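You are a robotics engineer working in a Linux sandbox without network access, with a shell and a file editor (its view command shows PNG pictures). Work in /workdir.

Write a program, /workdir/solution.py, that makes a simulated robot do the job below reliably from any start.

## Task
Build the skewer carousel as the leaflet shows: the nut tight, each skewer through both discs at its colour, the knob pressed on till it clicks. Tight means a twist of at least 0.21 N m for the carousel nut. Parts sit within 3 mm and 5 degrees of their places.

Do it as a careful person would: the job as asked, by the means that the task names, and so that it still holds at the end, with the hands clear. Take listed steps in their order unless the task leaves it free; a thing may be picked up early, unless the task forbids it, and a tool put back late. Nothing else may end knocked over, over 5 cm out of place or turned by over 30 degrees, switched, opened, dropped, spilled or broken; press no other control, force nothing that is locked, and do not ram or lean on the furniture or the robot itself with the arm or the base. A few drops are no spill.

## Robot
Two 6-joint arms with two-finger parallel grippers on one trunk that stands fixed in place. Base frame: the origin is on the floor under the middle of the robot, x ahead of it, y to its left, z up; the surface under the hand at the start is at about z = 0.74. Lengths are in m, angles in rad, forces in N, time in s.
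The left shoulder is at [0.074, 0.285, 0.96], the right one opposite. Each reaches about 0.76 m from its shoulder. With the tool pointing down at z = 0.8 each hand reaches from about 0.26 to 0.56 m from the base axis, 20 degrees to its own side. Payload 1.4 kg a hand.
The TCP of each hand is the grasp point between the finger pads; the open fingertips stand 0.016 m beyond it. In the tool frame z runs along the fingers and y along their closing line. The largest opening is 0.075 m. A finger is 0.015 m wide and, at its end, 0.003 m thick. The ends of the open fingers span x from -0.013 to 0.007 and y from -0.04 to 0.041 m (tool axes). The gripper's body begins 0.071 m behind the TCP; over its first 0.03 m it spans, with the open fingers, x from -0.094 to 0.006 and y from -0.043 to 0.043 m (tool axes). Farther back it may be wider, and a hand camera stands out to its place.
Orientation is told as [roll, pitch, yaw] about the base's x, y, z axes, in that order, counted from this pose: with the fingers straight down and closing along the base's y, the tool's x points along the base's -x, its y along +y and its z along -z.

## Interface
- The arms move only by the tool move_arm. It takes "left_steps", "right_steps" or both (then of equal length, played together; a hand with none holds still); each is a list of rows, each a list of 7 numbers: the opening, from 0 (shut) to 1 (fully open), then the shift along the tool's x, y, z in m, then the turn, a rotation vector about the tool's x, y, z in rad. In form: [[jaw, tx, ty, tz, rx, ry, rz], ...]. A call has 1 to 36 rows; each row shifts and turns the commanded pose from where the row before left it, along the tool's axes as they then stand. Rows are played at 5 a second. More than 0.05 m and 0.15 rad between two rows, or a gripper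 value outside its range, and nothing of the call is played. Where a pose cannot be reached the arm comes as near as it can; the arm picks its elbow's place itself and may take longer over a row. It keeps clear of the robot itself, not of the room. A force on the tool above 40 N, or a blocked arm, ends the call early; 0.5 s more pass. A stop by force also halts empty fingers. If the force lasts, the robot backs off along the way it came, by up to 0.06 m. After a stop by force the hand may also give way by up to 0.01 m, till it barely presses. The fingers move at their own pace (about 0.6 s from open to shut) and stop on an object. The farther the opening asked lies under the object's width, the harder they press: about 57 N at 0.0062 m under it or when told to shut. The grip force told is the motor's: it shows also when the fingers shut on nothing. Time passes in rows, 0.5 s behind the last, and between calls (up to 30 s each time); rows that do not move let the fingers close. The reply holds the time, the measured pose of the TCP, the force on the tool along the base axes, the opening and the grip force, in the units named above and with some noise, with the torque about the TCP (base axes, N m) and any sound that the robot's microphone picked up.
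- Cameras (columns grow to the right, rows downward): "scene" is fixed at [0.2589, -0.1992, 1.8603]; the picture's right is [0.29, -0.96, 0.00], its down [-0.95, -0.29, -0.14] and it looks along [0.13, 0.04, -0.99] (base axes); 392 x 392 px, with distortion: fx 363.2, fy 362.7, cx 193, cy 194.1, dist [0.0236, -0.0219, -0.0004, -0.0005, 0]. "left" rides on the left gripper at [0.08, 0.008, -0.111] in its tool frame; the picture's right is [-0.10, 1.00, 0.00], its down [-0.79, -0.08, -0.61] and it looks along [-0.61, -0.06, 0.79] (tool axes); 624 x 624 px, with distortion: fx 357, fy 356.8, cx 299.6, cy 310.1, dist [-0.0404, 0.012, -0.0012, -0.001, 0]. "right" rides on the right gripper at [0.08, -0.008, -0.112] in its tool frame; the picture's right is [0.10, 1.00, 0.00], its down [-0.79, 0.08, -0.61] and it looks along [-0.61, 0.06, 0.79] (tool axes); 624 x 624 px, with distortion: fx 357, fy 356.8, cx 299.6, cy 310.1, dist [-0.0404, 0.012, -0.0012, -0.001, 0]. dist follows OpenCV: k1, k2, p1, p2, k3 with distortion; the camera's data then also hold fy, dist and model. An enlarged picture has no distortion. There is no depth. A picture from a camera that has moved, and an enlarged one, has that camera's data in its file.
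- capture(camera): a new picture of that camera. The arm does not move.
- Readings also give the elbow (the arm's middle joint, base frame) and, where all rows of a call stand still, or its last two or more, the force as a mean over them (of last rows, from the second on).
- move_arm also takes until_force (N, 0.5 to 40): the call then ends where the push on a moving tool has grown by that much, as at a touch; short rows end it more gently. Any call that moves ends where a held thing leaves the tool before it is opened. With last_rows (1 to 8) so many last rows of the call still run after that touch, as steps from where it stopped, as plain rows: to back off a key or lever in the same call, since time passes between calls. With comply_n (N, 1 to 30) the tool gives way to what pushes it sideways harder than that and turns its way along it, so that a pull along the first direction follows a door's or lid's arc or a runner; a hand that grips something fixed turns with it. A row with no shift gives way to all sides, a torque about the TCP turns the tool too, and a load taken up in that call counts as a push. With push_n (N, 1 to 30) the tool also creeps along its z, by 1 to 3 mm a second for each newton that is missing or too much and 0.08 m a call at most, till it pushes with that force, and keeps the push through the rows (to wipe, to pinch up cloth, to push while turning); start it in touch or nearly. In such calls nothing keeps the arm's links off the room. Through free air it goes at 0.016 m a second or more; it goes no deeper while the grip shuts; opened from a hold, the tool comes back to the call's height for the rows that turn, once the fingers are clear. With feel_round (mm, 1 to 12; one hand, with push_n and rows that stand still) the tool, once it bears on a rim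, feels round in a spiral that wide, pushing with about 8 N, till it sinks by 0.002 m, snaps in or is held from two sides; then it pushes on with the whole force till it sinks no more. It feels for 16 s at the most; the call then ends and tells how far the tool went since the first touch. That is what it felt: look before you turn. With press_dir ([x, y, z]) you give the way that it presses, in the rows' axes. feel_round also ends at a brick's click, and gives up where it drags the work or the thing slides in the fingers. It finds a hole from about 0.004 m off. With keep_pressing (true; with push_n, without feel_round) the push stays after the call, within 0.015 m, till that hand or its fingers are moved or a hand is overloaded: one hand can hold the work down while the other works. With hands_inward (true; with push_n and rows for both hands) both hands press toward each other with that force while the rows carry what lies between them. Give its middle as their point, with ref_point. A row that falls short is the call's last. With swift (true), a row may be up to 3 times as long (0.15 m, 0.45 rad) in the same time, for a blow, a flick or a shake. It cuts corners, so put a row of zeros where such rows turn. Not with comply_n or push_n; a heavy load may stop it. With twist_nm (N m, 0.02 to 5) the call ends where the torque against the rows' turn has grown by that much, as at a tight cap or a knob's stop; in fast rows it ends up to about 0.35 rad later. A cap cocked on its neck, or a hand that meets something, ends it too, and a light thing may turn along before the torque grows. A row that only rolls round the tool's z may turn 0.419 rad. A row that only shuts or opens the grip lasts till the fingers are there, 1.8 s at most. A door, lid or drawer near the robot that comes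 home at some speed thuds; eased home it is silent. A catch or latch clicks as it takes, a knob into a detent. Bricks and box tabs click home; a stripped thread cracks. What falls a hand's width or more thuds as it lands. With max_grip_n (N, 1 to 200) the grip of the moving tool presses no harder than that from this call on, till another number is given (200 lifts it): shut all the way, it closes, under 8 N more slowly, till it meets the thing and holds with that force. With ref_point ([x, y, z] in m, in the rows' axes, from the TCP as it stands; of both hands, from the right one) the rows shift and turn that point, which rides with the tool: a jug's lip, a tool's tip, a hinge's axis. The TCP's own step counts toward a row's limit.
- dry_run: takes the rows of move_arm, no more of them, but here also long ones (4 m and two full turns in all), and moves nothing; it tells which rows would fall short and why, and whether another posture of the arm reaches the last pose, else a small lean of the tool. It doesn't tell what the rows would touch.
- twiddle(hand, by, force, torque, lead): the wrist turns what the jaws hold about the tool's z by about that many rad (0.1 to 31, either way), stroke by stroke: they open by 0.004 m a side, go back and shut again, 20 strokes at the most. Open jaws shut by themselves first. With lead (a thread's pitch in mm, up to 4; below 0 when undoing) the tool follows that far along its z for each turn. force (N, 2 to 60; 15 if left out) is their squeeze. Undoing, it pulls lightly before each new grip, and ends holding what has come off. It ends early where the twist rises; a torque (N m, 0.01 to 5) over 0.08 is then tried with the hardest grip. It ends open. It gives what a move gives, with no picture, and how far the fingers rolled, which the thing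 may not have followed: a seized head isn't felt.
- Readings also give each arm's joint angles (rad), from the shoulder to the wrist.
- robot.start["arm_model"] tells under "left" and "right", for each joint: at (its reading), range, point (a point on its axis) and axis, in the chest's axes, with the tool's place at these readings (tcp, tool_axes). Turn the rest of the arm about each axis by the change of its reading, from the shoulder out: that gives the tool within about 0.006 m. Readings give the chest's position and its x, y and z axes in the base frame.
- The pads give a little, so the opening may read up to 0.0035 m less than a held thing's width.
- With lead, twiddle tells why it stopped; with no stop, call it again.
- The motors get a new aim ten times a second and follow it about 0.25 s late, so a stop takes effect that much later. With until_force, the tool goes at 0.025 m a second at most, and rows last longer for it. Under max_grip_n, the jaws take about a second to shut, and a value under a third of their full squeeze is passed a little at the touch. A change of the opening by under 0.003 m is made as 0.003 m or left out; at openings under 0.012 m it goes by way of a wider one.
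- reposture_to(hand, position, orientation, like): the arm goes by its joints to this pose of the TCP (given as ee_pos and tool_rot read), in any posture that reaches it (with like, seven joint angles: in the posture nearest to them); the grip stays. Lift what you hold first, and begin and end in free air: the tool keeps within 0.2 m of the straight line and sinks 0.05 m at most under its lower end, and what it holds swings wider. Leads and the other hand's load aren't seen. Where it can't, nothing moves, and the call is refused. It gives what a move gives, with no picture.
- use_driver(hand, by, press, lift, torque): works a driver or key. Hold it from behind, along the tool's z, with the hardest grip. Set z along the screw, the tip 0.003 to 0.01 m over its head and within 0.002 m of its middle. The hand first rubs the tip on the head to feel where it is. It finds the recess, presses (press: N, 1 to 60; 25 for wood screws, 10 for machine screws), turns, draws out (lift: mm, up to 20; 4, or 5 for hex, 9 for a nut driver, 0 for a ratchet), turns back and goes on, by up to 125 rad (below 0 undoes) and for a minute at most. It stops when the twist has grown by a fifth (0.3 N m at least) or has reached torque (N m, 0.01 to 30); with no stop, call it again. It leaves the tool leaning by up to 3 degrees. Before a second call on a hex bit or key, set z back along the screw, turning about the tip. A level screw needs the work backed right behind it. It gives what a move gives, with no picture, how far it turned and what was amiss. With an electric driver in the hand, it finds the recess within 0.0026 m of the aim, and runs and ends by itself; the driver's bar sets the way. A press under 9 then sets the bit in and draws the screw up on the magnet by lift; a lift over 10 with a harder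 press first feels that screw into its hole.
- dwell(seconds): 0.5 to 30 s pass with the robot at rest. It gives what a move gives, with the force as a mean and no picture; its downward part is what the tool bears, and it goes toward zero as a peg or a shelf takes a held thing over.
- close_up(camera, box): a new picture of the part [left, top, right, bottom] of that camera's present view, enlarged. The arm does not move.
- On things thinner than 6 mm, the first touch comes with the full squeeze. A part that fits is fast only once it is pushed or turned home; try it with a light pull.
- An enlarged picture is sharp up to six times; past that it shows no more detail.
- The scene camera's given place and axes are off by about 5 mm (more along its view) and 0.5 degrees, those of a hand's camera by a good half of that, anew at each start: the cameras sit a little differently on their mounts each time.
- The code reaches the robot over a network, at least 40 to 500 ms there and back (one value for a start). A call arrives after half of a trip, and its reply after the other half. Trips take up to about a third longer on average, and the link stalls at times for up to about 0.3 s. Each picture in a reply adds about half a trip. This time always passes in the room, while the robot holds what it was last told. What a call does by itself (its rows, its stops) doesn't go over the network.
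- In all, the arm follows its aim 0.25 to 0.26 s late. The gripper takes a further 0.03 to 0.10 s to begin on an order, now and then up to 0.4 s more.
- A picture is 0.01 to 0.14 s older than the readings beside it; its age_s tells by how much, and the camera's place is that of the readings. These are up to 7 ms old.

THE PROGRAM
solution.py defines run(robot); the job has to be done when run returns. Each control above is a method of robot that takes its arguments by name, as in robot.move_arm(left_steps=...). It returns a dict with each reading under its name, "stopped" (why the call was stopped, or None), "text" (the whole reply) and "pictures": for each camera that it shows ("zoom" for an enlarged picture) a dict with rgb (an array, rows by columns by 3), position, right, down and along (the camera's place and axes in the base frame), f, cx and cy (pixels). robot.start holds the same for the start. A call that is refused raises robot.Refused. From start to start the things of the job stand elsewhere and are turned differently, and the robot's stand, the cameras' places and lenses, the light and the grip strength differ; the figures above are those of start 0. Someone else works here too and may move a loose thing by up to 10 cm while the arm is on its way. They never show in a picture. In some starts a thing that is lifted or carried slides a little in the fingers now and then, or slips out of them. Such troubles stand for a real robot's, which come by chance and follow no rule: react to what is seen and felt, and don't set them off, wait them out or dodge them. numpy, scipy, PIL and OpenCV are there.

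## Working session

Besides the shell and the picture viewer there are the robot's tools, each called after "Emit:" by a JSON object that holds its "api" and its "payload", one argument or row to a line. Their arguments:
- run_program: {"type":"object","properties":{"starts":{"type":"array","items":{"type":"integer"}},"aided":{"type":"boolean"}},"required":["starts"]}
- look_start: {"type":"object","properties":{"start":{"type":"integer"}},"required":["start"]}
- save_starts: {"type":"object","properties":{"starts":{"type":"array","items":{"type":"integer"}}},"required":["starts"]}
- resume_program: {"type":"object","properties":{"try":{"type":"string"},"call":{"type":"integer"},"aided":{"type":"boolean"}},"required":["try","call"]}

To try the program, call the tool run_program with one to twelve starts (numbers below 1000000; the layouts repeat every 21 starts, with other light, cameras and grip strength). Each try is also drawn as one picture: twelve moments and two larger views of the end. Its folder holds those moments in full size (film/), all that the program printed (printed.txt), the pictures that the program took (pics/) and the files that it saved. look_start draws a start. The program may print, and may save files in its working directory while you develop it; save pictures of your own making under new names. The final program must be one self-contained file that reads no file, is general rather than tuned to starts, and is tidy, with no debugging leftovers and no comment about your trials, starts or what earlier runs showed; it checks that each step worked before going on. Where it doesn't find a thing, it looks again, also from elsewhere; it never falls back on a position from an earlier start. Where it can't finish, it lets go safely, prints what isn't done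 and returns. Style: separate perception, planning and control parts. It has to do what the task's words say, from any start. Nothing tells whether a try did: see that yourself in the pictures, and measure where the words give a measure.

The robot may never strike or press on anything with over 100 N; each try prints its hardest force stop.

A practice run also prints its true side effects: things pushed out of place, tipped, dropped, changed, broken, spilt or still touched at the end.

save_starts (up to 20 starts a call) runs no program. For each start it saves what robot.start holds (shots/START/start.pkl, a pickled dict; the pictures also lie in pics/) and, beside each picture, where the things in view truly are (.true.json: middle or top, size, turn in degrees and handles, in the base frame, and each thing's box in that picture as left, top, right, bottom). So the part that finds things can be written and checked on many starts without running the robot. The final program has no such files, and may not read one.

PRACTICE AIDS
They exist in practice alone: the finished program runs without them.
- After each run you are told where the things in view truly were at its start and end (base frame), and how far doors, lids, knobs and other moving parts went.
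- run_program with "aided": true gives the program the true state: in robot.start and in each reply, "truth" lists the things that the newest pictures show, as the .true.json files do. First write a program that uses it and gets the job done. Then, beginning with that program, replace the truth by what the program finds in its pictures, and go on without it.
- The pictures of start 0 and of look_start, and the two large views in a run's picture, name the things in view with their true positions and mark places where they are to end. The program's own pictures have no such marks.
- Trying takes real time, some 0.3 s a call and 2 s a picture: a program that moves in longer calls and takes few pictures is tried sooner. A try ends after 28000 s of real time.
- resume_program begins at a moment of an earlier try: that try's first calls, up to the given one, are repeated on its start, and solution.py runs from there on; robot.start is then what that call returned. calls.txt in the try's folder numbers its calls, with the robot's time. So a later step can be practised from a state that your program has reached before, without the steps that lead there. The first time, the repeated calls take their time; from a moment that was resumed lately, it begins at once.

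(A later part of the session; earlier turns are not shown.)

```bash
cd /workdir; cat src/c_fit.py src/d_parts.py
```

```text
# ======================================================================================
# Perception: outlines of shapes, and fitting them to pictures
# ======================================================================================

class Shape:
    """A body of revolution about z, with further edges.

    profile: (radius, height, flags) rows from the bottom up; 'e' marks a circular edge, 'c' a circle that
    shows only as part of the contour, 's' a wall (up to the next row) whose silhouette shows.
    lines: straight edges. spots: level circles (x, y, z, radius). bar: a square bar, as (half width,
    height) rows. rough: how far the edges stray from all this. covers: other shapes, each with its pose on this one, that only hide.
    """

    def __init__(self, profile, lines=(), spots=(), bar=(), rough=0.0):
        rows = [(r * MM, z * MM, flags) for r, z, flags in profile]
        pairs = list(zip(rows, rows[1:]))
        self.circles = [(0, 0, z, r) for r, z, flags in rows if 'e' in flags]
        self.circles += [tuple(np.array(s) * MM) for s in spots]
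        self.walls = [(a[0], a[1], b[0], b[1]) for a, b in pairs if 's' in a[2]]
        self.skin = np.array([(a[0], a[1], b[0], b[1]) for a, b in pairs])
        self.bends = [(a, b, c) for a, b, c in zip(rows, rows[1:], rows[2:]) if 'c' in b[2]]
        self.lines = [np.array(l, float) * MM for l in lines]
        self.bar = [(w * MM, z * MM) for w, z in bar]
        self.rough, self.covers = rough * MM, []
        self.radius = max(r for r, _, _ in rows)
        self.height = max(z for _, z, _ in rows)

    def plain(self):
        """This shape without the edges that depend on how it is turned about its axis."""
        bare = copy.copy(self)
        bare.circles, bare.lines, bare.bar = [c for c in self.circles if c[0] == c[1] == 0], [], []
        return bare

    def marks(self):
        """Only the edges that show how this shape is turned about its axis."""
        marks = copy.copy(self)
        marks.circles, marks.walls, marks.bends = [c for c in self.circles if c[0] or c[1]], [], []
        return marks

    def topped(self, other, height, spots=False):
        """This shape with another one set on its axis at that height."""
        both, h = copy.copy(self), height
        both.circles = self.circles + [(x, y, z + h, r) for x, y, z, r in other.circles if spots or x == y == 0]
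        both.walls = self.walls + [(r0, z0 + h, r1, z1 + h) for r0, z0, r1, z1 in other.walls]
        both.skin = np.vstack([self.skin, other.skin + [0, h, 0, h]])
        both.bends = self.bends + [[(r, z + h, f) for r, z, f in bend] for bend in other.bends]
        both.height = max(self.height, other.height + h)
        return both

    def segments(self, eye):
        """Straight edges and silhouettes as seen from eye."""
        found = list(self.lines)
        rho, towards = math.hypot(eye[0], eye[1]), heading(eye)
        for r0, z0, r1, z1 in self.walls:
            r_at_eye = r0 + (r1 - r0) * (eye[2] - z0) / (z1 - z0)
            if abs(r_at_eye) < rho:
                for side in (-1, 1):
                    a = towards + side * math.acos(r_at_eye / rho)
                    c, s = math.cos(a), math.sin(a)
                    found.append(np.array([[r0 * c, r0 * s, z0], [r1 * c, r1 * s, z1]]))
        for (w0, z0), (w1, z1) in zip(self.bar, self.bar[1:]):
            w_at_eye = w0 + (w1 - w0) * (eye[2] - z0) / (z1 - z0)
            for sx, sy in ((1, 1), (-1, 1), (-1, -1), (1, -1)):
                if max(sx * eye[0], sy * eye[1]) > w_at_eye:
                    found.append(np.array([[sx * w0, sy * w0, z0], [sx * w1, sy * w1, z1]]))
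                nx, ny = (sx + sy) / 2, (sy - sx) / 2
                if nx * eye[0] + ny * eye[1] > w_at_eye:
                    found.append(np.array([[sx * w1, sy * w1, z1], [sy * w1, -sx * w1, z1]]))
        return found

    def outline(self, eye, spacing):
        """Points on all edges, and their tangents."""
        points, tangents = [np.zeros((0, 3))], [np.zeros((0, 3))]
        for x, y, z, r in self.circles:
            a = np.linspace(0, 2 * math.pi, max(10, int(2 * math.pi * r / spacing)), endpoint=False)
            points.append(np.stack([x + r * np.cos(a), y + r * np.sin(a), z + 0 * a], 1))
            tangents.append(np.stack([-np.sin(a), np.cos(a), 0 * a], 1))
        for (r0, z0, _), (r, z, _), (r1, z1, _) in self.bends:
            a = np.linspace(0, 2 * math.pi, max(10, int(2 * math.pi * r / spacing)), endpoint=False)
            out, above = eye[0] * np.cos(a) + eye[1] * np.sin(a) - r, eye[2] - z
            a = a[((z - z0) * out > (r - r0) * above) != ((z1 - z) * out > (r1 - r) * above)]
            points.append(np.stack([r * np.cos(a), r * np.sin(a), z + 0 * a], 1))
            tangents.append(np.stack([-np.sin(a), np.cos(a), 0 * a], 1))
        for a, b in self.segments(eye):
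            n = max(2, int(norm(b - a) / spacing))
            points.append(a + (b - a) * ((np.arange(n) + 0.75) / (n + 0.5))[:, None])
            tangents.append(np.tile(unit(b - a), (n, 1)))
        return np.concatenate(points), np.concatenate(tangents)

    def hides(self, points, eye):
        """Which of the points the body hides from eye."""
        ray = eye - points
        length = norm(ray, axis=1)[:, None]
        ray = ray / length
        x, y, z = (points[:, i:i + 1] for i in range(3))
        dx, dy, dz = (ray[:, i:i + 1] for i in range(3))
        r0, z0, r1, z1 = self.skin.T
        level = np.abs(z1 - z0) < 1e-7
        slope = (r1 - r0) / np.where(level, 1, z1 - z0)
        r = r0 + slope * (z - z0)
        a, b = dx * dx + dy * dy - (slope * dz) ** 2, x * dx + y * dy - r * slope * dz
        c = x * x + y * y - r * r
        with np.errstate(invalid='ignore', divide='ignore'):
            t = (z0 - z) / dz
            reach = np.hypot(x + t * dx, y + t * dy)
            hit = level & (t > MM) & (t < length) & ((reach - r0) * (reach - r1) < 0)
            for sign in (-1, 1):
                t = (-b + sign * np.sqrt(b * b - a * c)) / a
                hit |= ~level & (t > MM) & (t < length) & ((z + t * dz - z0) * (z + t * dz - z1) < 0)
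        hit = hit.any(1)
        for shape, T in self.covers:
            hit |= shape.hides(apply(inverse(T), points), apply(inverse(T), eye))
        return hit


class Block:
    """A convex body given by its corners."""

    def __init__(self, corners):
        self.corners = np.array(corners, float)
        self.planes = np.unique(ConvexHull(self.corners).equations.round(7), axis=0)

    def distance(self, points):
        return (points @ self.planes[:, :3].T + self.planes[:, 3]).max(-1)

    def hides(self, points, eye):
        start = points @ self.planes[:, :3].T + self.planes[:, 3]
        rate = (eye - points) @ self.planes[:, :3].T
        t = -start / np.where(np.abs(rate) < 1e-12, 1e-12, rate)
        enter = np.where(rate < 0, t, 0).max(1)
        leave = np.where(rate < 0, 1, t).min(1)
        return enter < leave


class Picture:
    """An undistorted picture with its pinhole camera, and the camera's pose as the robot reads it."""

    def __init__(self, data):
        self.rgb = data['rgb']
        self.f, self.centre = float(data['f']), np.array([data['cx'], data['cy']], float)
        u, _, v = np.linalg.svd(np.array([data['right'], data['down'], data['along']], float).T)
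        self.camera = pose(u @ v, data['position'])
        self.size = np.array(self.rgb.shape[1::-1])
        self.matrix = np.array([[self.f, 0, self.centre[0]], [0, self.f, self.centre[1]], [0, 0, 1]])
        self.clear = np.ones(self.rgb.shape[:2], np.uint8)
        self._tones = {}

    def tones(self, blur):
        """The picture on a logarithmic scale, so that edges in shade count as edges in light do."""
        if blur not in self._tones:
            smooth = cv2.GaussianBlur(self.rgb.astype(np.float32), (0, 0), blur)
            self._tones[blur] = np.log(smooth + 16)
        return self._tones[blur]

    def project(self, X):
        X = np.asarray(X, float)
        return X[..., :2] / np.maximum(X[..., 2:], 1e-6) * self.f + self.centre

    def ray(self, pixel):
        xy = (np.asarray(pixel, float) - self.centre) / self.f
        return unit(np.concatenate([xy, np.ones_like(xy[..., :1])], -1))

    def inside(self, pixels, margin=0):
        return ((pixels >= margin) & (pixels <= self.size - 1 - margin)).all(-1)

    def tones_at(self, X):
        pixels = np.float32(self.project(X)).reshape(1, -1, 2)
        return cv2.remap(self.tones(2.0), pixels, None, cv2.INTER_LINEAR, borderMode=cv2.BORDER_REPLICATE)[0]


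def hidden(X, screens):
    """Which camera-frame points lie behind one of the screens, given as (body, pose in the camera)."""
    covered = np.zeros(len(X), bool)
    for body, T in screens:
        back = inverse(T)
        covered |= body.hides(apply(back, X), back[:3, 3])
    return covered


class Outline:
    """The visible edge points of a shape at pose T (camera frame) in a picture."""

    def __init__(self, picture, shape, T, screens=(), pitch=7.0):
        eye = inverse(T)[:3, 3]
        distance = norm(eye - [0, 0, shape.height / 2])
        self.coarse = max(1.0, round(2 * shape.rough * picture.f / distance) / 2)
        P, D = shape.outline(eye, pitch * distance / picture.f)
        X = apply(T, P)
        keep = (X[:, 2] > 0.02) & picture.inside(picture.project(X), 4)
        keep[keep] = ~(shape.hides(P[keep], eye) | hidden(X[keep], screens))
        self.points, X, D = P[keep], X[keep], D[keep] @ T[:3, :3].T
        self.pixels = picture.project(X)
        slant = X[:, :2] / X[:, 2:]
        along = D[:, :2] - slant * D[:, 2:]
        self.weight = np.clip(norm(along, axis=1), 0.15, 1.0)
        self.tangent = unit(along)
        self.normal = self.tangent[:, ::-1] * [-1, 1]
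        rate = np.c_[self.normal, -(self.normal * slant).sum(1)] * (picture.f / X[:, 2:]) @ T[:3, :3]
        self.jacobian = np.c_[rate, np.cross(self.points, rate)]

    def responses(self, picture, reach):
        """Offsets along the normals, and how clearly the picture has an edge at each of them."""
        stride, reach = max(self.coarse, reach / 16), max(reach, 3 * self.coarse)
        steps = np.arange(-int(reach / stride) - 2, int(reach / stride) + 3) * stride
        tones = picture.tones(round(max(1.0, 0.8 * stride), 1))
        lanes = []
        for lane in np.array([-2.5, 0.0, 2.5]) * self.coarse:
            at = (self.pixels + lane * self.tangent)[:, None] + steps[:, None] * self.normal[:, None]
            lanes.append(cv2.remap(tones, at.astype(np.float32), None, cv2.INTER_LINEAR,
                                   borderMode=cv2.BORDER_REPLICATE))
        mean = sum(lanes) / 3
        across = norm(mean[:, 2:] - mean[:, :-2], axis=2) / (2 * stride)
        along = norm(lanes[2] - lanes[0], axis=2)[:, 1:-1] / (5 * self.coarse)
        low, mid, high = across[:, :-2], across[:, 1:-1], across[:, 2:]
        peak = (mid >= low) & (mid > high)
        offsets = steps[2:-2] + stride * np.where(peak, (high - low) / (2 * (2 * mid - low - high) + 1e-9), 0)
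        grain = 2.5 * np.median(along) + 0.004 / stride
        clarity = peak * mid ** 2 / (mid ** 2 + grain ** 2 + (3 * along[:, 1:-1]) ** 2)
        return offsets, clarity ** 2


class Fit:
    """A fitted pose (camera frame), its covariance, and as its score the share of the outline that lies on
    edges (less where these all run one way). The merit also counts how long that outline is."""

    def __init__(self, T, score, covariance=None, length=0.0):
        self.T, self.score, self.covariance = T, score, covariance
        self.merit = score * length ** 0.4


def spread(shift_sigma, tilt_sigma, yaw_sigma=None):
    """Information matrix of a guess with these uncertainties, in the shape's own axes."""
    shifts = np.broadcast_to(shift_sigma, 3)
    return np.diag(np.r_[shifts, tilt_sigma, tilt_sigma, yaw_sigma or tilt_sigma] ** -2.0)


def fit_shape(pictures, shape, T, information, screens=(), reaches=(12, 6, 3), guess=None):
    """Moves the pose until the shape's outline lies on the edges of pictures taken from one place."""
    guess = T if guess is None else guess
    score, normal = 0.0, information
    for reach in reaches:
        outlines = [(p, Outline(p, shape, T, screens)) for p in pictures]
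        outlines = [(o, *o.responses(p, reach)) for p, o in outlines if len(o.points)]
        if sum(len(o.points) for o, _, _ in outlines) < 12:
            return Fit(T, 0.0)
        J, weight, normals = (np.concatenate([getattr(o, name) for o, _, _ in outlines])
                              for name in ('jacobian', 'weight', 'normal'))
        offsets, clarity = (np.concatenate([o[i] for o in outlines]) for i in (1, 2))
        away, d, coarse = difference(guess, T), np.zeros(6), outlines[0][0].coarse
        for sigma in np.geomspace(max(0.55 * reach, 1.2 * coarse), max(0.2 * reach, 0.9 * coarse), 6):
            miss = offsets - (J @ d)[:, None]
            match = clarity * np.exp(-0.5 * (miss / sigma) ** 2)
            w = weight / (match.sum(1) + 0.15) / (2 * sigma) ** 2
            normal = J.T @ (J * (w * match.sum(1))[:, None]) + information
            d = d + np.linalg.solve(normal, J.T @ (w * (match * miss).sum(1)) - information @ (away + d))
        miss = offsets - (J @ d)[:, None]
        met = (clarity * np.exp(-0.5 * (miss / (1.5 * coarse)) ** 2)).max(1)
        found, due = (np.linalg.det(normals.T * w @ normals + 1e-3 * np.eye(2)) for w in (weight * met, weight))
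        score = min(np.average(met, weights=weight), 1.4 * math.sqrt(found / due))
        T = T @ twist(d)
    return Fit(T, score, np.linalg.inv(normal), weight.sum())


class EdgeMap:
    """A small copy of a picture that tells, for each of several directions, where such edges run."""

    DIRECTIONS = 12

    def __init__(self, picture, scale, reach):
        self.scale, self.reach = scale, int(reach / scale) + 1
        small, clear = self.shrink(picture.tones(1.0)), self.shrink(picture.clear) > 0.99
        gx, gy = (cv2.Scharr(small, -1, *d) / 32 for d in ((1, 0), (0, 1)))
        xx, yy, xy = (gx * gx).sum(2), (gy * gy).sum(2), (gx * gy).sum(2)
        energy = xx + yy
        clarity = clear * energy / (energy + 6 * np.median(energy[clear]) + 0.015 ** 2)
        slope = 0.5 * np.arctan2(2 * xy, xx - yy)
        self.layers = []
        for k in range(self.DIRECTIONS):
            match = (clarity * np.cos(slope - k * math.pi / self.DIRECTIONS) ** 12).astype(np.float32)
            match = cv2.GaussianBlur(cv2.dilate(match, np.ones((2, 2))), (0, 0), 0.8)
            self.layers.append(self.pad(match - 0.5 * cv2.blur(match, (15, 15))))

    def shrink(self, image):
        return cv2.resize(np.float32(image), None, fx=1 / self.scale, fy=1 / self.scale, interpolation=cv2.INTER_AREA)

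    def pad(self, layer):
        """A layer in whole hundredths, with a rim for the shifts."""
        return np.pad(np.int8(np.rint(100 * layer)), (self.reach, self.reach + 2))

    def means(self, layers, pixels, weights=None):
        """Mean of what the layers hold at the pixels, for every shift of them within reach."""
        n, weights = 2 * self.reach + 1, np.ones(len(pixels)) if weights is None else weights
        total = np.zeros((n, n), np.float32)
        for layer, (u, v), w in zip(layers, (pixels / self.scale + 0.5).astype(int), weights):
            total += np.float32(w) * layer[v:v + n, u:u + n]
        return total / max(100 * np.sum(weights), 1e-6)

    def scores(self, outline, balanced=False):
        """How well the outline lies on edges, for every shift; balanced asks for edges both ways."""
        angles = np.arctan2(outline.normal[:, 1], outline.normal[:, 0])
        directions = np.rint(angles / math.pi * self.DIRECTIONS).astype(int) % self.DIRECTIONS
        main = np.cos(2 * angles - np.angle(outline.weight @ np.exp(2j * angles))) > 0
        a, b = (self.means([self.layers[k] for k in directions[group]], outline.pixels[group], outline.weight[group])
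                for group in (main, ~main))
        mean = b + (a - b) * (outline.weight @ main / max(outline.weight.sum(), 1e-6))
        return np.minimum(mean, 1.15 * np.sqrt(a.clip(0) * b.clip(0))) if balanced else mean

    def peaks(self, scores, count):
        """The best scores, each with its shift in the picture."""
        for _ in range(count):
            v, u = np.unravel_index(scores.argmax(), scores.shape)
            yield float(scores[v, u]), (np.array([u, v]) - self.reach) * self.scale
            scores[max(0, v - 4):v + 5, max(0, u - 4):u + 5] = -1


def search_shape(pictures, shape, guesses, slack, information, screens=(), tries=4):
    """Fits of the shape, best first, near the guessed poses; slack is how far aside it may lie."""
    picture = pictures[0]
    middle = np.array([0, 0, shape.height / 2])
    pixels_per_metre = picture.f / norm(apply(guesses[0], middle))
    scale = float(np.clip(pixels_per_metre * shape.radius / 22, 1.5, 4.0))
    edges, starts = EdgeMap(picture, scale, slack * pixels_per_metre), []
    for T in guesses:
        outline = Outline(picture, shape, T, screens, pitch=3.5 * scale)
        if len(outline.points) >= 10:
            at = picture.project(apply(T, middle))
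            length = outline.weight.sum() ** 0.4
            starts += [(score * length, pose(turn_onto(picture.ray(at), picture.ray(at + step))) @ T)
                       for score, step in edges.peaks(edges.scores(outline), 2)]
    starts.sort(key=lambda s: -s[0])
    reaches = (4 * scale, 2.5 * scale, 1.5 * scale + 1, 3)
    fits = [fit_shape(pictures, shape, T, information, screens, reaches) for _, T in starts[:tries]]
    return sorted(fits, key=lambda f: -f.merit) or [Fit(guesses[0], 0.0)]


# ======================================================================================
# The things of the job (millimetres; origin under the middle, square holes along x and y)
# ======================================================================================

TABLE = 0.74
BOARD = TABLE + 8 * MM
HOLE_CIRCLE = 56 * MM
QUARTER = math.pi / 2


class Part:
    """rings: (inner radius, outer radius, bottom, top) of what it is made of. band: radius, bottom and top
    of the wall that the fingers take. seat: its height on the foot. detail: bottom and top of a slender
    stretch that is worth a picture of its own. turns: the poses in which it looks and fits the same.
    shown: as much of its shape as can be counted on to show where it stands. point: its sharp end alone."""

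    def __init__(self, name, material, shape, rings, band, seat=0.0, detail=(), reversible=False):
        self.name, self.material, self.shape, self.seat = name, material, shape, seat * MM
        self.shown, self.point = shape, None
        self.rings, self.band = np.array(rings) * MM, np.array(band) * MM
        self.square, self.flat = bool(shape.lines or shape.bar), shape.radius > 0.05
        self.middle = np.array([0, 0, shape.height / 2])
        self.points = np.vstack([ring(r, z, 4 + int(400 * r)) for inner, outer, low, high in self.rings
                                 for r in np.arange(outer, inner + 0.1 * outer, -0.025)
                                 for z in np.linspace(low, high, 2 + int((high - low) / 0.015))])
        _, radius, bottom, top = max(self.rings, key=lambda row: row[1])
        self.core = UP * (bottom + top) / 2
        self.flesh = np.vstack([ring(0.6 * radius, bottom + share * (top - bottom), 8) for share in (0.25, 0.75)])
        self.detail = np.array([p for z in detail for p in ring(12 * MM, z * MM, 4)])
        flips = [np.eye(4)] + [pose(rot_x(math.pi), 2 * self.middle)] * reversible
        self.turns = np.array([pose(rot_z(a * DEG)) @ flip for flip in flips
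                               for a in range(0, 360, 90 if self.square else 15)])

    def distance(self, points):
        """Distance of points, given in the part's frame, from its surface."""
        rho, z = np.hypot(points[..., 0], points[..., 1]), points[..., 2]
        return np.min([corner_distance(np.maximum(rho - outer, inner - rho if inner else -1),
                                       np.maximum(z - top, bottom - z))
                       for inner, outer, bottom, top in self.rings], 0)


def box(xs, ys, zs):
    return Block(list(itertools.product(xs, ys, zs)))


def slab(length, width, height):
    return box((-length / 2, length / 2), (-width / 2, width / 2), (0, height))


def corner_distance(a, b):
    return np.hypot(np.maximum(a, 0), np.maximum(b, 0)) + np.minimum(np.maximum(a, b), 0)


def square(z, half=7.0):
    corners = [(half, half, z), (-half, half, z), (-half, -half, z), (half, -half, z)]
    return [(corners[i], corners[i - 1]) for i in range(4)]


def eight_holes(z, radius):
    return [(x, y, z, radius) for x, y, _ in ring(HOLE_CIRCLE / MM, 0, 8)]


def sleeve(name, material, radius, height, seat):
    shape = Shape([(0, 0, ''), (radius, 0, 'es'), (radius, height, 'e'), (0, height, '')],
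                  square(height) + square(0))
    return Part(name, material, shape, [(0, radius, 0, height)], (radius, 0, height), seat, reversible=True)


def disc(name, material, spots, seat):
    shape = Shape([(0, 0, ''), (70, 0, 'e'), (70, 4, 'e'), (16, 4, 'es'), (16, 20, 'e'), (0, 20, '')],
                  square(20), spots)
    return Part(name, material, shape, [(0, 70, 0, 4), (0, 16, 0, 20)], (16, 4, 20), seat)


def skewer(colour):
    head = [(2, 99.6, ''), (6.6, 99.6, 'e'), (7.5, 100.5, 'cs'), (7.5, 120.2, 'c'), (5.7, 122, 'e'), (0, 122, '')]
    part = Part(colour + ' skewer', colour, Shape([(0, 0, ''), (0.9, 0, 'es'), (2, 5.7, 's')] + head),
                [(0, 2, 0, 100), (0, 7.5, 100, 122)], (7.5, 100, 122), 32.4, detail=(-8, 16))
    part.shown = Shape([(0, 0, ''), (2, 0, ''), (2, 75, 's')] + head)
    part.point = Shape([(0, 0, ''), (0.9, 0, 'es'), (2, 5.7, 's'), (2, 8, ''), (0, 8, '')], rough=0.17)
    return part


FOOT = Part('foot', 'black',
            Shape([(0, 0, ''), (94, 0, 'e'), (94, 8, 'e'), (90, 12, 'c'), (6.4, 12, ''), (6.4, 153.2, ''),
                   (3.8, 160, 's'), (3.8, 188.3, ''), (2.9, 189.8, 'e'), (0, 189.8, '')],
                  bar=[(6.75, 12), (6.75, 153.2), (4.1, 159.9)]),
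            [(0, 94, 0, 12), (0, 8.5, 0, 158), (0, 4, 0, 190)], (6.75, 8, 153), detail=(135, 192))
PAN = Part('drip pan', 'steel',
           Shape([(0, 0, ''), (71, 0, 'es'), (79.5, 14, ''), (83, 14, 'e'), (83, 16, 'e'), (77.8, 16, 'e'),
                  (69, 3, 'e'), (16, 3, 'es'), (16, 20, 'e'), (0, 20, '')], square(20)),
           [(0, 72, 0, 3), (70, 83, 0, 16), (0, 16, 0, 20)], (16, 3, 20), 12)
SHORT_SPACER = sleeve('short spacer', 'black', 15, 16, 32)
SILVER_DISC = disc('silver disc', 'steel', eight_holes(4, 4.25), 48)
LONG_SPACER = sleeve('long spacer', 'steel', 14, 60, 68)
BLACK_DISC = disc('black disc', 'black', eight_holes(4.4, 3.0) + eight_holes(4.4, 11.6), 128)
COLLAR = sleeve('brass collar', 'brass', 18, 14, 148)
NUT = Part('nut', 'brass',
           Shape([(0, 0, ''), (9, 0, 'es'), (9, 3, ''), (14.1, 4.4, 'c'), (14.9, 5.2, 'cs'), (14.9, 13.8, 'c'),
                  (14.1, 15, 'e'), (0, 15, '')], spots=[(0, 0, 15, 4.33), (0, 0, 0, 4.33)], rough=0.45),
           [(0, 9, 0, 4), (0, 15, 4, 15)], (15, 2, 15), 162)
KNOB = Part('knob', 'black',
            Shape([(0, 0, ''), (9.6, 0, 'es'), (9.6, 7.2, 'es'), (15.35, 10, 'cs'), (16, 11, 'cs'), (16, 21, 'cs'),
                   (14.5, 23.3, 'cs'), (11.7, 24, 'c'), (0, 24, '')], spots=[(0, 0, 0, 4.3)]),
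            [(0, 9.6, 0, 10), (0, 16, 10, 24)], (16, 9, 23), 181)
SKEWERS = RED_SKEWER, GREEN_SKEWER = skewer('red'), skewer('green')
STACK = [PAN, SHORT_SPACER, SILVER_DISC, LONG_SPACER, BLACK_DISC, COLLAR]
LOOK_ALIKES = [(SHORT_SPACER, KNOB), (COLLAR, NUT)]
KIT = [PAN, SILVER_DISC, BLACK_DISC, *4 * SKEWERS, LONG_SPACER, SHORT_SPACER, KNOB, COLLAR, NUT]
STUD_TOP, BAR_TOP, THREAD_TOP, PITCH = FOOT.shape.height, 154 * MM, 169 * MM, 1.25 * MM
UPPER_HOLES, LOWER_HOLES = BLACK_DISC.seat + 4.4 * MM, SILVER_DISC.seat + 4 * MM
RACK_WIDTH, RACK_HEIGHT, RACK_END = 44 * MM, 42 * MM, 32 * MM


# ======================================================================================
# The hand's own shape (millimetres, tool frame)
# ======================================================================================

FULL_OPENING = 0.075
PAD, FINGERTIPS = np.array([(2, 0, 11), (3, 0, 16)]) * MM
FINGER_SECTIONS = np.array([(16, -7, 2.3), (-11.5, -25.2, 7.1), (-40, -44, 19), (-62, -58, 24)])
FINGER_EDGE = 6.5
GRIPPER_BODY = box((-0.096, 0.008), (-0.045, 0.045), (-0.058, -0.101))
WRIST_AND_CAMERA = [box((-0.08, -0.008), (-0.036, 0.036), (-0.1, -0.2)),
                    box((-0.01, 0.106), (-0.026, 0.026), (-0.103, -0.14))]


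def finger_shape(opening):
    """The edges of the fingers that the hand's camera sees."""
    g, x, lines = opening / 2 / MM, FINGER_EDGE, []
    for s in (1, -1):
        outer = [(x, s * (g + t), z) for z, _, t in FINGER_SECTIONS[:3]]
        inner = [(x, s * g, 16)] + [(back, s * g, z) for z, back, _ in FINGER_SECTIONS[:3:2]]
        lines += [(inner[0], outer[0]), *zip(outer, outer[1:]), *zip(inner, inner[1:])]
    shape = Shape([(0, 0, ''), (0.01, 0, '')], lines)
    shape.radius = 0.02
    return shape


def hand_blocks(opening):
    """The fingers and the gripper's body as solids."""
    g = opening / 2 / MM
    fingers = [[(x, s * y, z + 0.5) for z, back, t in FINGER_SECTIONS for x in (FINGER_EDGE + 0.5, back - 1)
                for y in (g - 0.2, g + t + 0.5)] for s in (1, -1)]
    return [Block(np.array(corners) * MM) for corners in fingers] + [GRIPPER_BODY]


def arm_solids(linkage, q, opening):
    """Hand and forearm as (solid, pose)."""
    T, joints, _ = linkage.frames(q)
    corners = np.array(list(itertools.product((-0.035, 0.035), repeat=3)))
    links = [Block(np.vstack([a + corners, b + corners]) - T[:3, 3]) for a, b in zip(joints[2:4], joints[3:5])]
    return [(block, T) for block in hand_blocks(opening) + WRIST_AND_CAMERA] + [(link, pose(p=T[:3, 3])) for link in links]


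def hand_balls(opening):
    """Centres and radii of balls that fill the hand; those of the fingertips come first."""
    g, balls = opening / 2 / MM, []
    for z in (14.9, 10, 5, 0, -6, -13, -21, -30, -40, -52, -62):
        back, t = (np.interp(-z, -FINGER_SECTIONS[:, 0], FINGER_SECTIONS[:, i]) for i in (1, 2))
        r = min(t / 2, 7)
        for x in np.linspace(FINGER_EDGE - r, back + r, 2 + int((FINGER_EDGE - back) / (4 + 1.2 * r))):
            balls += [(x, s * y, z, r) for s in (1, -1) for y in {g + r, g + t - r}]
    balls += [(x, y, z, 8) for x in np.linspace(-87, -1, 7) for y in np.linspace(-36, 36, 6) for z in (-78, -96)]
    balls += [(-44, 0, z, 33) for z in (-115, -140)] + [(x, 0, -123, 12) for x in range(0, 80, 14)]
    balls += [(88, y, -121, 18) for y in (-8, 8)]
    balls = np.array(balls) * MM
    return balls[:, :3], balls[:, 3]
```

```bash
cd /workdir; cat src/e_map.py src/f_search.py
```

```text
# ======================================================================================
# Perception: the map of things, and the errors of the arms, estimated together
# ======================================================================================

def read_pose(reply, side):
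    return pose(Rotation.from_euler('xyz', reply[side + '_tool_rot']).as_matrix() @ FINGERS_DOWN,
                reply[side + '_ee_pos'])


class Calibration:
    """What the readings of one arm miss: offset, sag and play of each joint, and the camera's seat."""

    SIGMAS = np.repeat([1.5 * DEG, 0.04, 0.12 * DEG, 3 * MM, 0.5 * DEG], [6, 6, 6, 3, 3])
    HAND_MIDDLE = (-0.04, 0, -0.1)

    def __init__(self, start, side):
        self.linkage = Linkage(start, side)
        self.view = Picture(start['pictures'][side])
        self.mount = inverse(read_pose(start, side)) @ self.view.camera
        self.errors = np.zeros(24)

    @property
    def lens(self):
        """The camera's pose in the tool frame."""
        return self.mount @ twist(self.errors[18:])

    def terms(self, q, sense):
        T, points, axes = self.linkage.frames(q)
        lever = (axes * np.cross(apply(T, self.HAND_MIDDLE) - points, -UP)).sum(1)
        return np.hstack([np.eye(6), np.diag(lever), np.diag(sense)])

    def correction(self, q, sense):
        """What to add to the joints' readings; sense tells which way each joint last moved."""
        return self.terms(q, sense) @ self.errors[:18]

    def camera(self, q, sense):
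        """The camera's pose, and how each error moves it (in its own axes)."""
        terms = self.terms(q, sense)
        T, points, axes = self.linkage.frames(q + terms @ self.errors[:18])
        C = T @ self.lens
        rates = np.c_[np.cross(axes, C[:3, 3] - points) @ C[:3, :3], axes @ C[:3, :3]].T
        return C, np.c_[rates @ terms, np.eye(6)]


class Thing:
    """A part at a pose. level: the height it is known to stand upright on. riders: parts set on it."""

    def __init__(self, part, T=np.eye(4), level=None):
        self.part, self.shape, self.T, self.level = part, part.shown, T, level
        self.sightings, self.riders = [], []
        self.memory = T, spread(0.1, 1.0)

    def bodies(self):
        return [(self.part, self.T)] + [(part, self.T @ T) for part, T in self.riders]

    def set_riders(self, riders):
        """Once the square bar is covered, the black disc's holes show how the whole is turned."""
        self.riders, self.shape = riders, copy.copy(self.part.shown)
        self.shape.covers = [(part.shape, T) for part, T in riders if part in SKEWERS]
        for part, T in riders:
            if part not in SKEWERS:
                self.shape = self.shape.topped(part.shape, T[2, 3], part is BLACK_DISC is not riders[-1][0])

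    def priors(self):
        if self.level is None:
            return [self.memory]
        standing = upright([*self.T[:2, 3], self.level], yaw_of(self.T))
        return [self.memory, (standing, spread([1e3, 1e3, 0.3 * MM], 0.15 * DEG, 1e3))]


class Sighting:
    """A thing's fitted pose in a picture of a hand's camera."""

    def __init__(self, picture, fit, shape):
        self.side, self.q, self.sense, self.T = picture.side, picture.q, picture.sense, fit.T
        ray = np.r_[inverse(fit.T)[:3, 3], 0, 0, 0]
        size = max(shape.radius, shape.height / 2)
        self.covariance = fit.covariance + np.outer(ray, ray) * (0.08 * MM / size) ** 2
        self.covariance[5, 5] += (1.5 * DEG) ** 2 * (bool(shape.bar) and not any(x for x, _, _, _ in shape.circles))


class Map:
    """Least squares over the errors of both arms (24 each) and the pose of each thing.

    fixtures: the boards and the rack, as (solid, pose). floor: the height under which something may be
    that has not been found yet. traces: where each part that has left the map was last.
    """

    COLUMNS = {'left': slice(0, 24), 'right': slice(24, 48)}
    JOINT_NOISE = 0.08 * DEG

    def __init__(self, start):
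        self.calibrations = {side: Calibration(start, side) for side in self.COLUMNS}
        self.things, self.fixtures, self.floor, self.traces = [], [], TABLE, {}
        self.known = np.diag(np.tile(Calibration.SIGMAS, 2) ** -2.0)
        self.known_pull = np.zeros(48)

    @property
    def errors(self):
        return np.concatenate([c.errors for c in self.calibrations.values()])

    def bodies(self, skip=None, fixtures=True):
        return self.fixtures * fixtures + [body for thing in self.things if thing is not skip for body in thing.bodies()]

    def distance(self, points, fixtures=True, skip=None):
        """Distance of points from the nearest thing or fixture."""
        distances = [body.distance(apply(inverse(T), points)) for body, T in self.bodies(skip, fixtures)]
        return np.min(distances + [np.ones(np.shape(points)[:-1])], 0)

    def compare(self, thing, sighting):
        """Miss of the sighting, its rates of change, and the share of it that the arm's model can't tell."""
        camera, rates = self.calibrations[sighting.side].camera(sighting.q, sighting.sense)
        expected = inverse(camera) @ thing.T
        rates = carry(expected) @ rates
        J = np.c_[np.zeros((6, 48)), np.eye(6)]
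        J[:, self.COLUMNS[sighting.side]] = -rates
        noise = rates[:, :6] @ rates[:, :6].T * self.JOINT_NOISE ** 2
        return difference(sighting.T, expected), J, noise + np.linalg.inv(spread(0.3 * MM, 0.1 * DEG))

    def equations(self, thing):
        """The thing's normal equations for the arms' errors alone, and how its pose follows from them."""
        H, g = np.zeros((54, 54)), np.zeros(54)
        for anchor, information in thing.priors():
            H[48:, 48:] += information
            g[48:] += information @ difference(anchor, thing.T)
        for sighting in thing.sightings:
            miss, J, noise = self.compare(thing, sighting)
            W = np.linalg.inv(noise + sighting.covariance)
            W /= 1 + miss @ W @ miss / 30
            H += J.T @ W @ J
            g += J.T @ W @ miss
        follow = np.linalg.solve(H[48:, 48:], np.c_[H[48:, :48], g[48:]])
        reduced = np.c_[H[:48, :48], g[:48]] - H[:48, 48:] @ follow
        return reduced[:, :48], reduced[:, 48], follow

    def solve(self, rounds=3):
        things = [t for t in self.things if t.sightings]
        for _ in range(rounds):
            blocks = [self.equations(t) for t in things]
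            H = self.known + sum(b[0] for b in blocks)
            step = -np.linalg.solve(H, self.known @ self.errors - self.known_pull + sum(b[1] for b in blocks))
            for side, columns in self.COLUMNS.items():
                self.calibrations[side].errors += step[columns]
            for thing, (_, _, follow) in zip(things, blocks):
                thing.T = thing.T @ twist(-follow @ np.r_[step, 1])

    def learn_seat(self, side, fit):
        """Takes in where the camera saw its own fingers."""
        lens = self.calibrations[side].lens
        J = np.zeros((6, 48))
        J[:, self.COLUMNS[side]][:, 18:] = -carry(inverse(lens))
        W = np.linalg.inv(fit.covariance + np.linalg.inv(spread(0.4 * MM, 1.0 * DEG)))
        self.known += J.T @ W @ J
        self.known_pull += J.T @ W @ (J @ self.errors - difference(fit.T, inverse(lens)))

    def loosen(self, thing, T=None, shift_sigma=0.1, turn_sigma=1.0):
        """The thing may have moved: its sightings stay only as what they tell about the arms."""
        H, g, _ = self.equations(thing)
        self.known += H
        self.known_pull += H @ self.errors - g
        thing.T = thing.T if T is None else T
        thing.sightings, thing.memory = [], (thing.T, spread(shift_sigma, turn_sigma))

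    def remove(self, thing):
        self.loosen(thing)
        self.things.remove(thing)
        self.traces[thing.part] = thing.T[:3, 3]

    def as_seen(self, thing):
        """The thing's pose with the arm's momentary error put on it, for a move from where it was last seen."""
        sighting = thing.sightings[-1]
        miss, _, noise = self.compare(thing, sighting)
        return thing.T @ twist(-noise @ np.linalg.solve(noise + sighting.covariance, miss))


# ======================================================================================
# Perception: where on the table a part may be
# ======================================================================================

WORK_AREA = np.array([(0.18, -0.56), (0.74, 0.64)])
GRAIN = 1.25 * MM


def ramp(value, low, high):
    return np.clip((value - low) / (high - low), 0, 1)


def materials(tones, sample):
    """For each material, how much these tones look like it; sample holds the tones of a whole view."""
    warmth = sample[:, 0] - sample[:, 2]
    low, high = np.percentile(warmth, (10, 40))
    cast = tones - np.median((sample - sample[:, 1:2])[(warmth >= low) & (warmth <= high)], 0)
    red, yellow = cast[..., 0] - cast[..., 1], cast[..., 1] - cast[..., 2]
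    rest, found = 1.0, {}
    for name, share in (('red', ramp(red - 0.3 * yellow, 0.3, 0.5)),
                        ('green', ramp(0.3 * yellow - red, 0.25, 0.4) * ramp(red, -0.05, -0.15)),
                        ('brass', ramp(yellow - 1.2 * red, 0.15, 0.3)),
                        ('wood', ramp(red + yellow, 0.25, 0.45)),
                        ('black', ramp(tones[..., 1] - np.percentile(sample[:, 1], 75), -0.35, -0.6)),
                        ('pale', 1.0)):
        found[name] = rest * share
        rest = rest - found[name]
    found['steel'] = found['pale'] + 0.5 * found['black'] + 0.7 * found['wood']
    return found


def resting(part, R, xy, level):
    """The pose of a part that is turned by R and touches the level, with its core over a point."""
    return pose(R, [*(xy - (R @ part.core)[:2]), level - (part.points @ R[2]).min()])


def attitudes(tilts, spacing):
    """Turns that tilt an upright thing by these angles, in directions about spacing apart (degrees)."""
    counts = [max(1, round(360 * math.sin(tilt * DEG) / spacing)) for tilt in tilts]
    return [turn(axis) for tilt, count in zip(tilts, counts) for axis in ring(tilt * DEG, 0, count)]


class Overview(Picture):
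    """What a picture shows of the work area, laid level: x runs up and y to the left."""

    CORNERS = WORK_AREA + [[-0.08], [0.12]]
    CELL = 0.08

    def __init__(self, picture, camera):
        eye = camera[:3, 3]
        (near, right), (far, left) = self.CORNERS
        size = round((left - right) / GRAIN), round((far - near) / GRAIN)
        super().__init__(dict(rgb=np.zeros(size[::-1] + (3,), np.uint8), f=(eye[2] - BOARD) / GRAIN,
                              cx=(left - eye[1]) / GRAIN, cy=(far - eye[0]) / GRAIN,
                              position=eye, right=(0, -1, 0), down=(-1, 0, 0), along=(0, 0, -1)))
        rays = self.ray(np.stack(np.meshgrid(*map(np.arange, size)), -1))
        source = np.float32(picture.project(rays @ self.camera[:3, :3].T @ camera[:3, :3])).clip(-9, 9999)
        self.rgb = cv2.remap(picture.rgb, source, None, cv2.INTER_LINEAR, borderMode=cv2.BORDER_REPLICATE)
        self.clear = cv2.remap(picture.clear, source, None, cv2.INTER_NEAREST) * (rays[..., 2] > 0.5)
        tones = picture.tones(1.0)
        self.edges = EdgeMap(self, 1.0, 0.55 * self.CELL / GRAIN)
        self.layers = {name: self.edges.pad(cv2.remap(np.float32(share), source, None, cv2.INTER_LINEAR) * self.clear)
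                       for name, share in materials(tones, tones[picture.clear > 0]).items()}
        self._tones.clear()

    def sees(self, points):
        """Which of these points (base frame) are in view."""
        u, v = np.int32(self.project(apply(inverse(self.camera), points)).clip(0, self.size - 1)).T
        return self.clear[v, u] > 0

    def share(self, material, X):
        """How much of these points is of the material, for every shift of them within reach."""
        pixels = self.project(X)
        return self.edges.means(itertools.repeat(self.layers[material]), pixels[self.inside(pixels, 1)])

    def hints(self, part, R, cell, level):
        """Poses, all turned by R, at which edges and colour suit the part; each with a score."""
        shape, found = part.shape.plain(), []
        margin = int(0.55 * (self.CELL - cell) / GRAIN)
        window = np.pad(np.ones((2 * (self.edges.reach - margin) + 1,) * 2), margin)
        for xy in itertools.product(*(np.arange(low + cell / 2, high, cell) for low, high in WORK_AREA.T)):
            T = inverse(self.camera) @ resting(part, R, xy, level)
            flesh = apply(T, part.flesh)
            share = self.share(part.material, flesh) * window
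            if share.max() < 0.5 or not self.inside(self.project(flesh)).all():
                continue
            scores = self.edges.scores(Outline(self, shape, T, pitch=3.5), part not in SKEWERS)
            if part.material != 'steel':
                scores += 0.4 * (share - self.share(part.material, flesh + 1.6 * (flesh - flesh.mean(0))))
            elif not part.flat:
                hole, rim = (apply(T, ring(radius, shape.height, 8)) for radius in (3 * MM, 12 * MM))
                scores += 0.4 * (self.share('black', hole) - self.share('black', rim) if R[2, 2] > 0.9 else 0.5)
            found += [(score, self.camera @ shift(*step * flesh[:, 2].mean() / self.f) @ T)
                      for score, step in self.edges.peaks(scores * ramp(share, 0.3, 0.7), 3) if score > 0.25]
        return found


def likely_places(part, overviews, level):
    """Poses at which the part may be, and their ranks: highest where all views of the place agree."""
    choices = [(np.eye(3), Overview.CELL)]
    if part.shape.height > 3 * part.shape.radius:
        lying = attitudes([90], 15)[:12] if part is LONG_SPACER else attitudes([90], 60)
        choices = [(np.eye(3), 0.03)] + [(R, Overview.CELL) for R in lying]
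    hints = [(score, k, T) for k, view in enumerate(overviews) for R, cell in choices
             for score, T in view.hints(part, R, cell, level)]
    if not hints:
        return np.zeros((0, 4, 4)), np.zeros(0)
    scores, views, poses = map(np.array, zip(*sorted(hints, key=lambda hint: -hint[0])[:1500]))
    cores = poses[:, :3, :3] @ part.core + poses[:, :3, 3]
    near = norm(cores[:, None] - cores, axis=2) < 10 * MM + 0.3 * part.shape.radius
    support = np.array([(near * scores * (views == k)).max(1) for k in range(len(overviews))])
    seen = (support > 0) | [view.sees(cores) for view in overviews]
    ranks, places = scores + 0.5 * support.sum(0) / (seen.sum(0) + 0.5), []
    for k in np.argsort(-ranks):
        if not near[k, places].any():
            places.append(k)
    return poses[places], ranks[places]


def find_boards(overviews):
    """The wooden boards, each as a slab and its pose."""
    rim = overviews[0].edges.reach
    wood, table = (sum(np.int32(view.layers[name][rim:, rim:]) for view in overviews) for name in ('wood', 'pale'))
    mask = cv2.morphologyEx(np.uint8(wood > table + 10), cv2.MORPH_OPEN, np.ones((7, 7)))
    found = []
    for contour in cv2.findContours(mask, cv2.RETR_EXTERNAL, cv2.CHAIN_APPROX_SIMPLE)[0]:
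        (u, v), (width, length), angle = cv2.minAreaRect(contour)
        if min(width, length) * GRAIN > 0.15:
            found.append((slab(length * GRAIN, width * GRAIN, BOARD - TABLE),
                          upright([*(Overview.CORNERS[1] - np.array([v, u]) * GRAIN), TABLE], -angle * DEG)))
    return found


def rack_under(skewers):
    """The rack, as a slab and its pose, from the skewers that stand in it."""
    tips = np.array([thing.T[:2, 3] for thing in skewers])
    along = np.linalg.svd(tips - tips.mean(0))[2][0]
    reach = (tips - tips.mean(0)) @ along
    middle = tips.mean(0) + along * (reach.max() + reach.min()) / 2
    return slab(np.ptp(reach) + 2 * RACK_END, RACK_WIDTH, RACK_HEIGHT), upright([*middle, BOARD], heading(along))


def rest_poses(part, hint):
    """The poses in which a part may rest where it is hinted at."""
    if part.flat or (part.shape.height > 3 * part.shape.radius and tilt_of(hint) < 0.1):
        return [hint]
    tilts = (0, 22, 45, 68, 90, 112, 135, 158, 180)[:5 if len(part.turns) == 8 else 9]
    turns = attitudes([90], 10) if part.shape.height > 3 * part.shape.radius else attitudes(tilts, 25)
    return [resting(part, R, apply(hint, part.core)[:2], BOARD - 4 * MM) for R in turns]
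```

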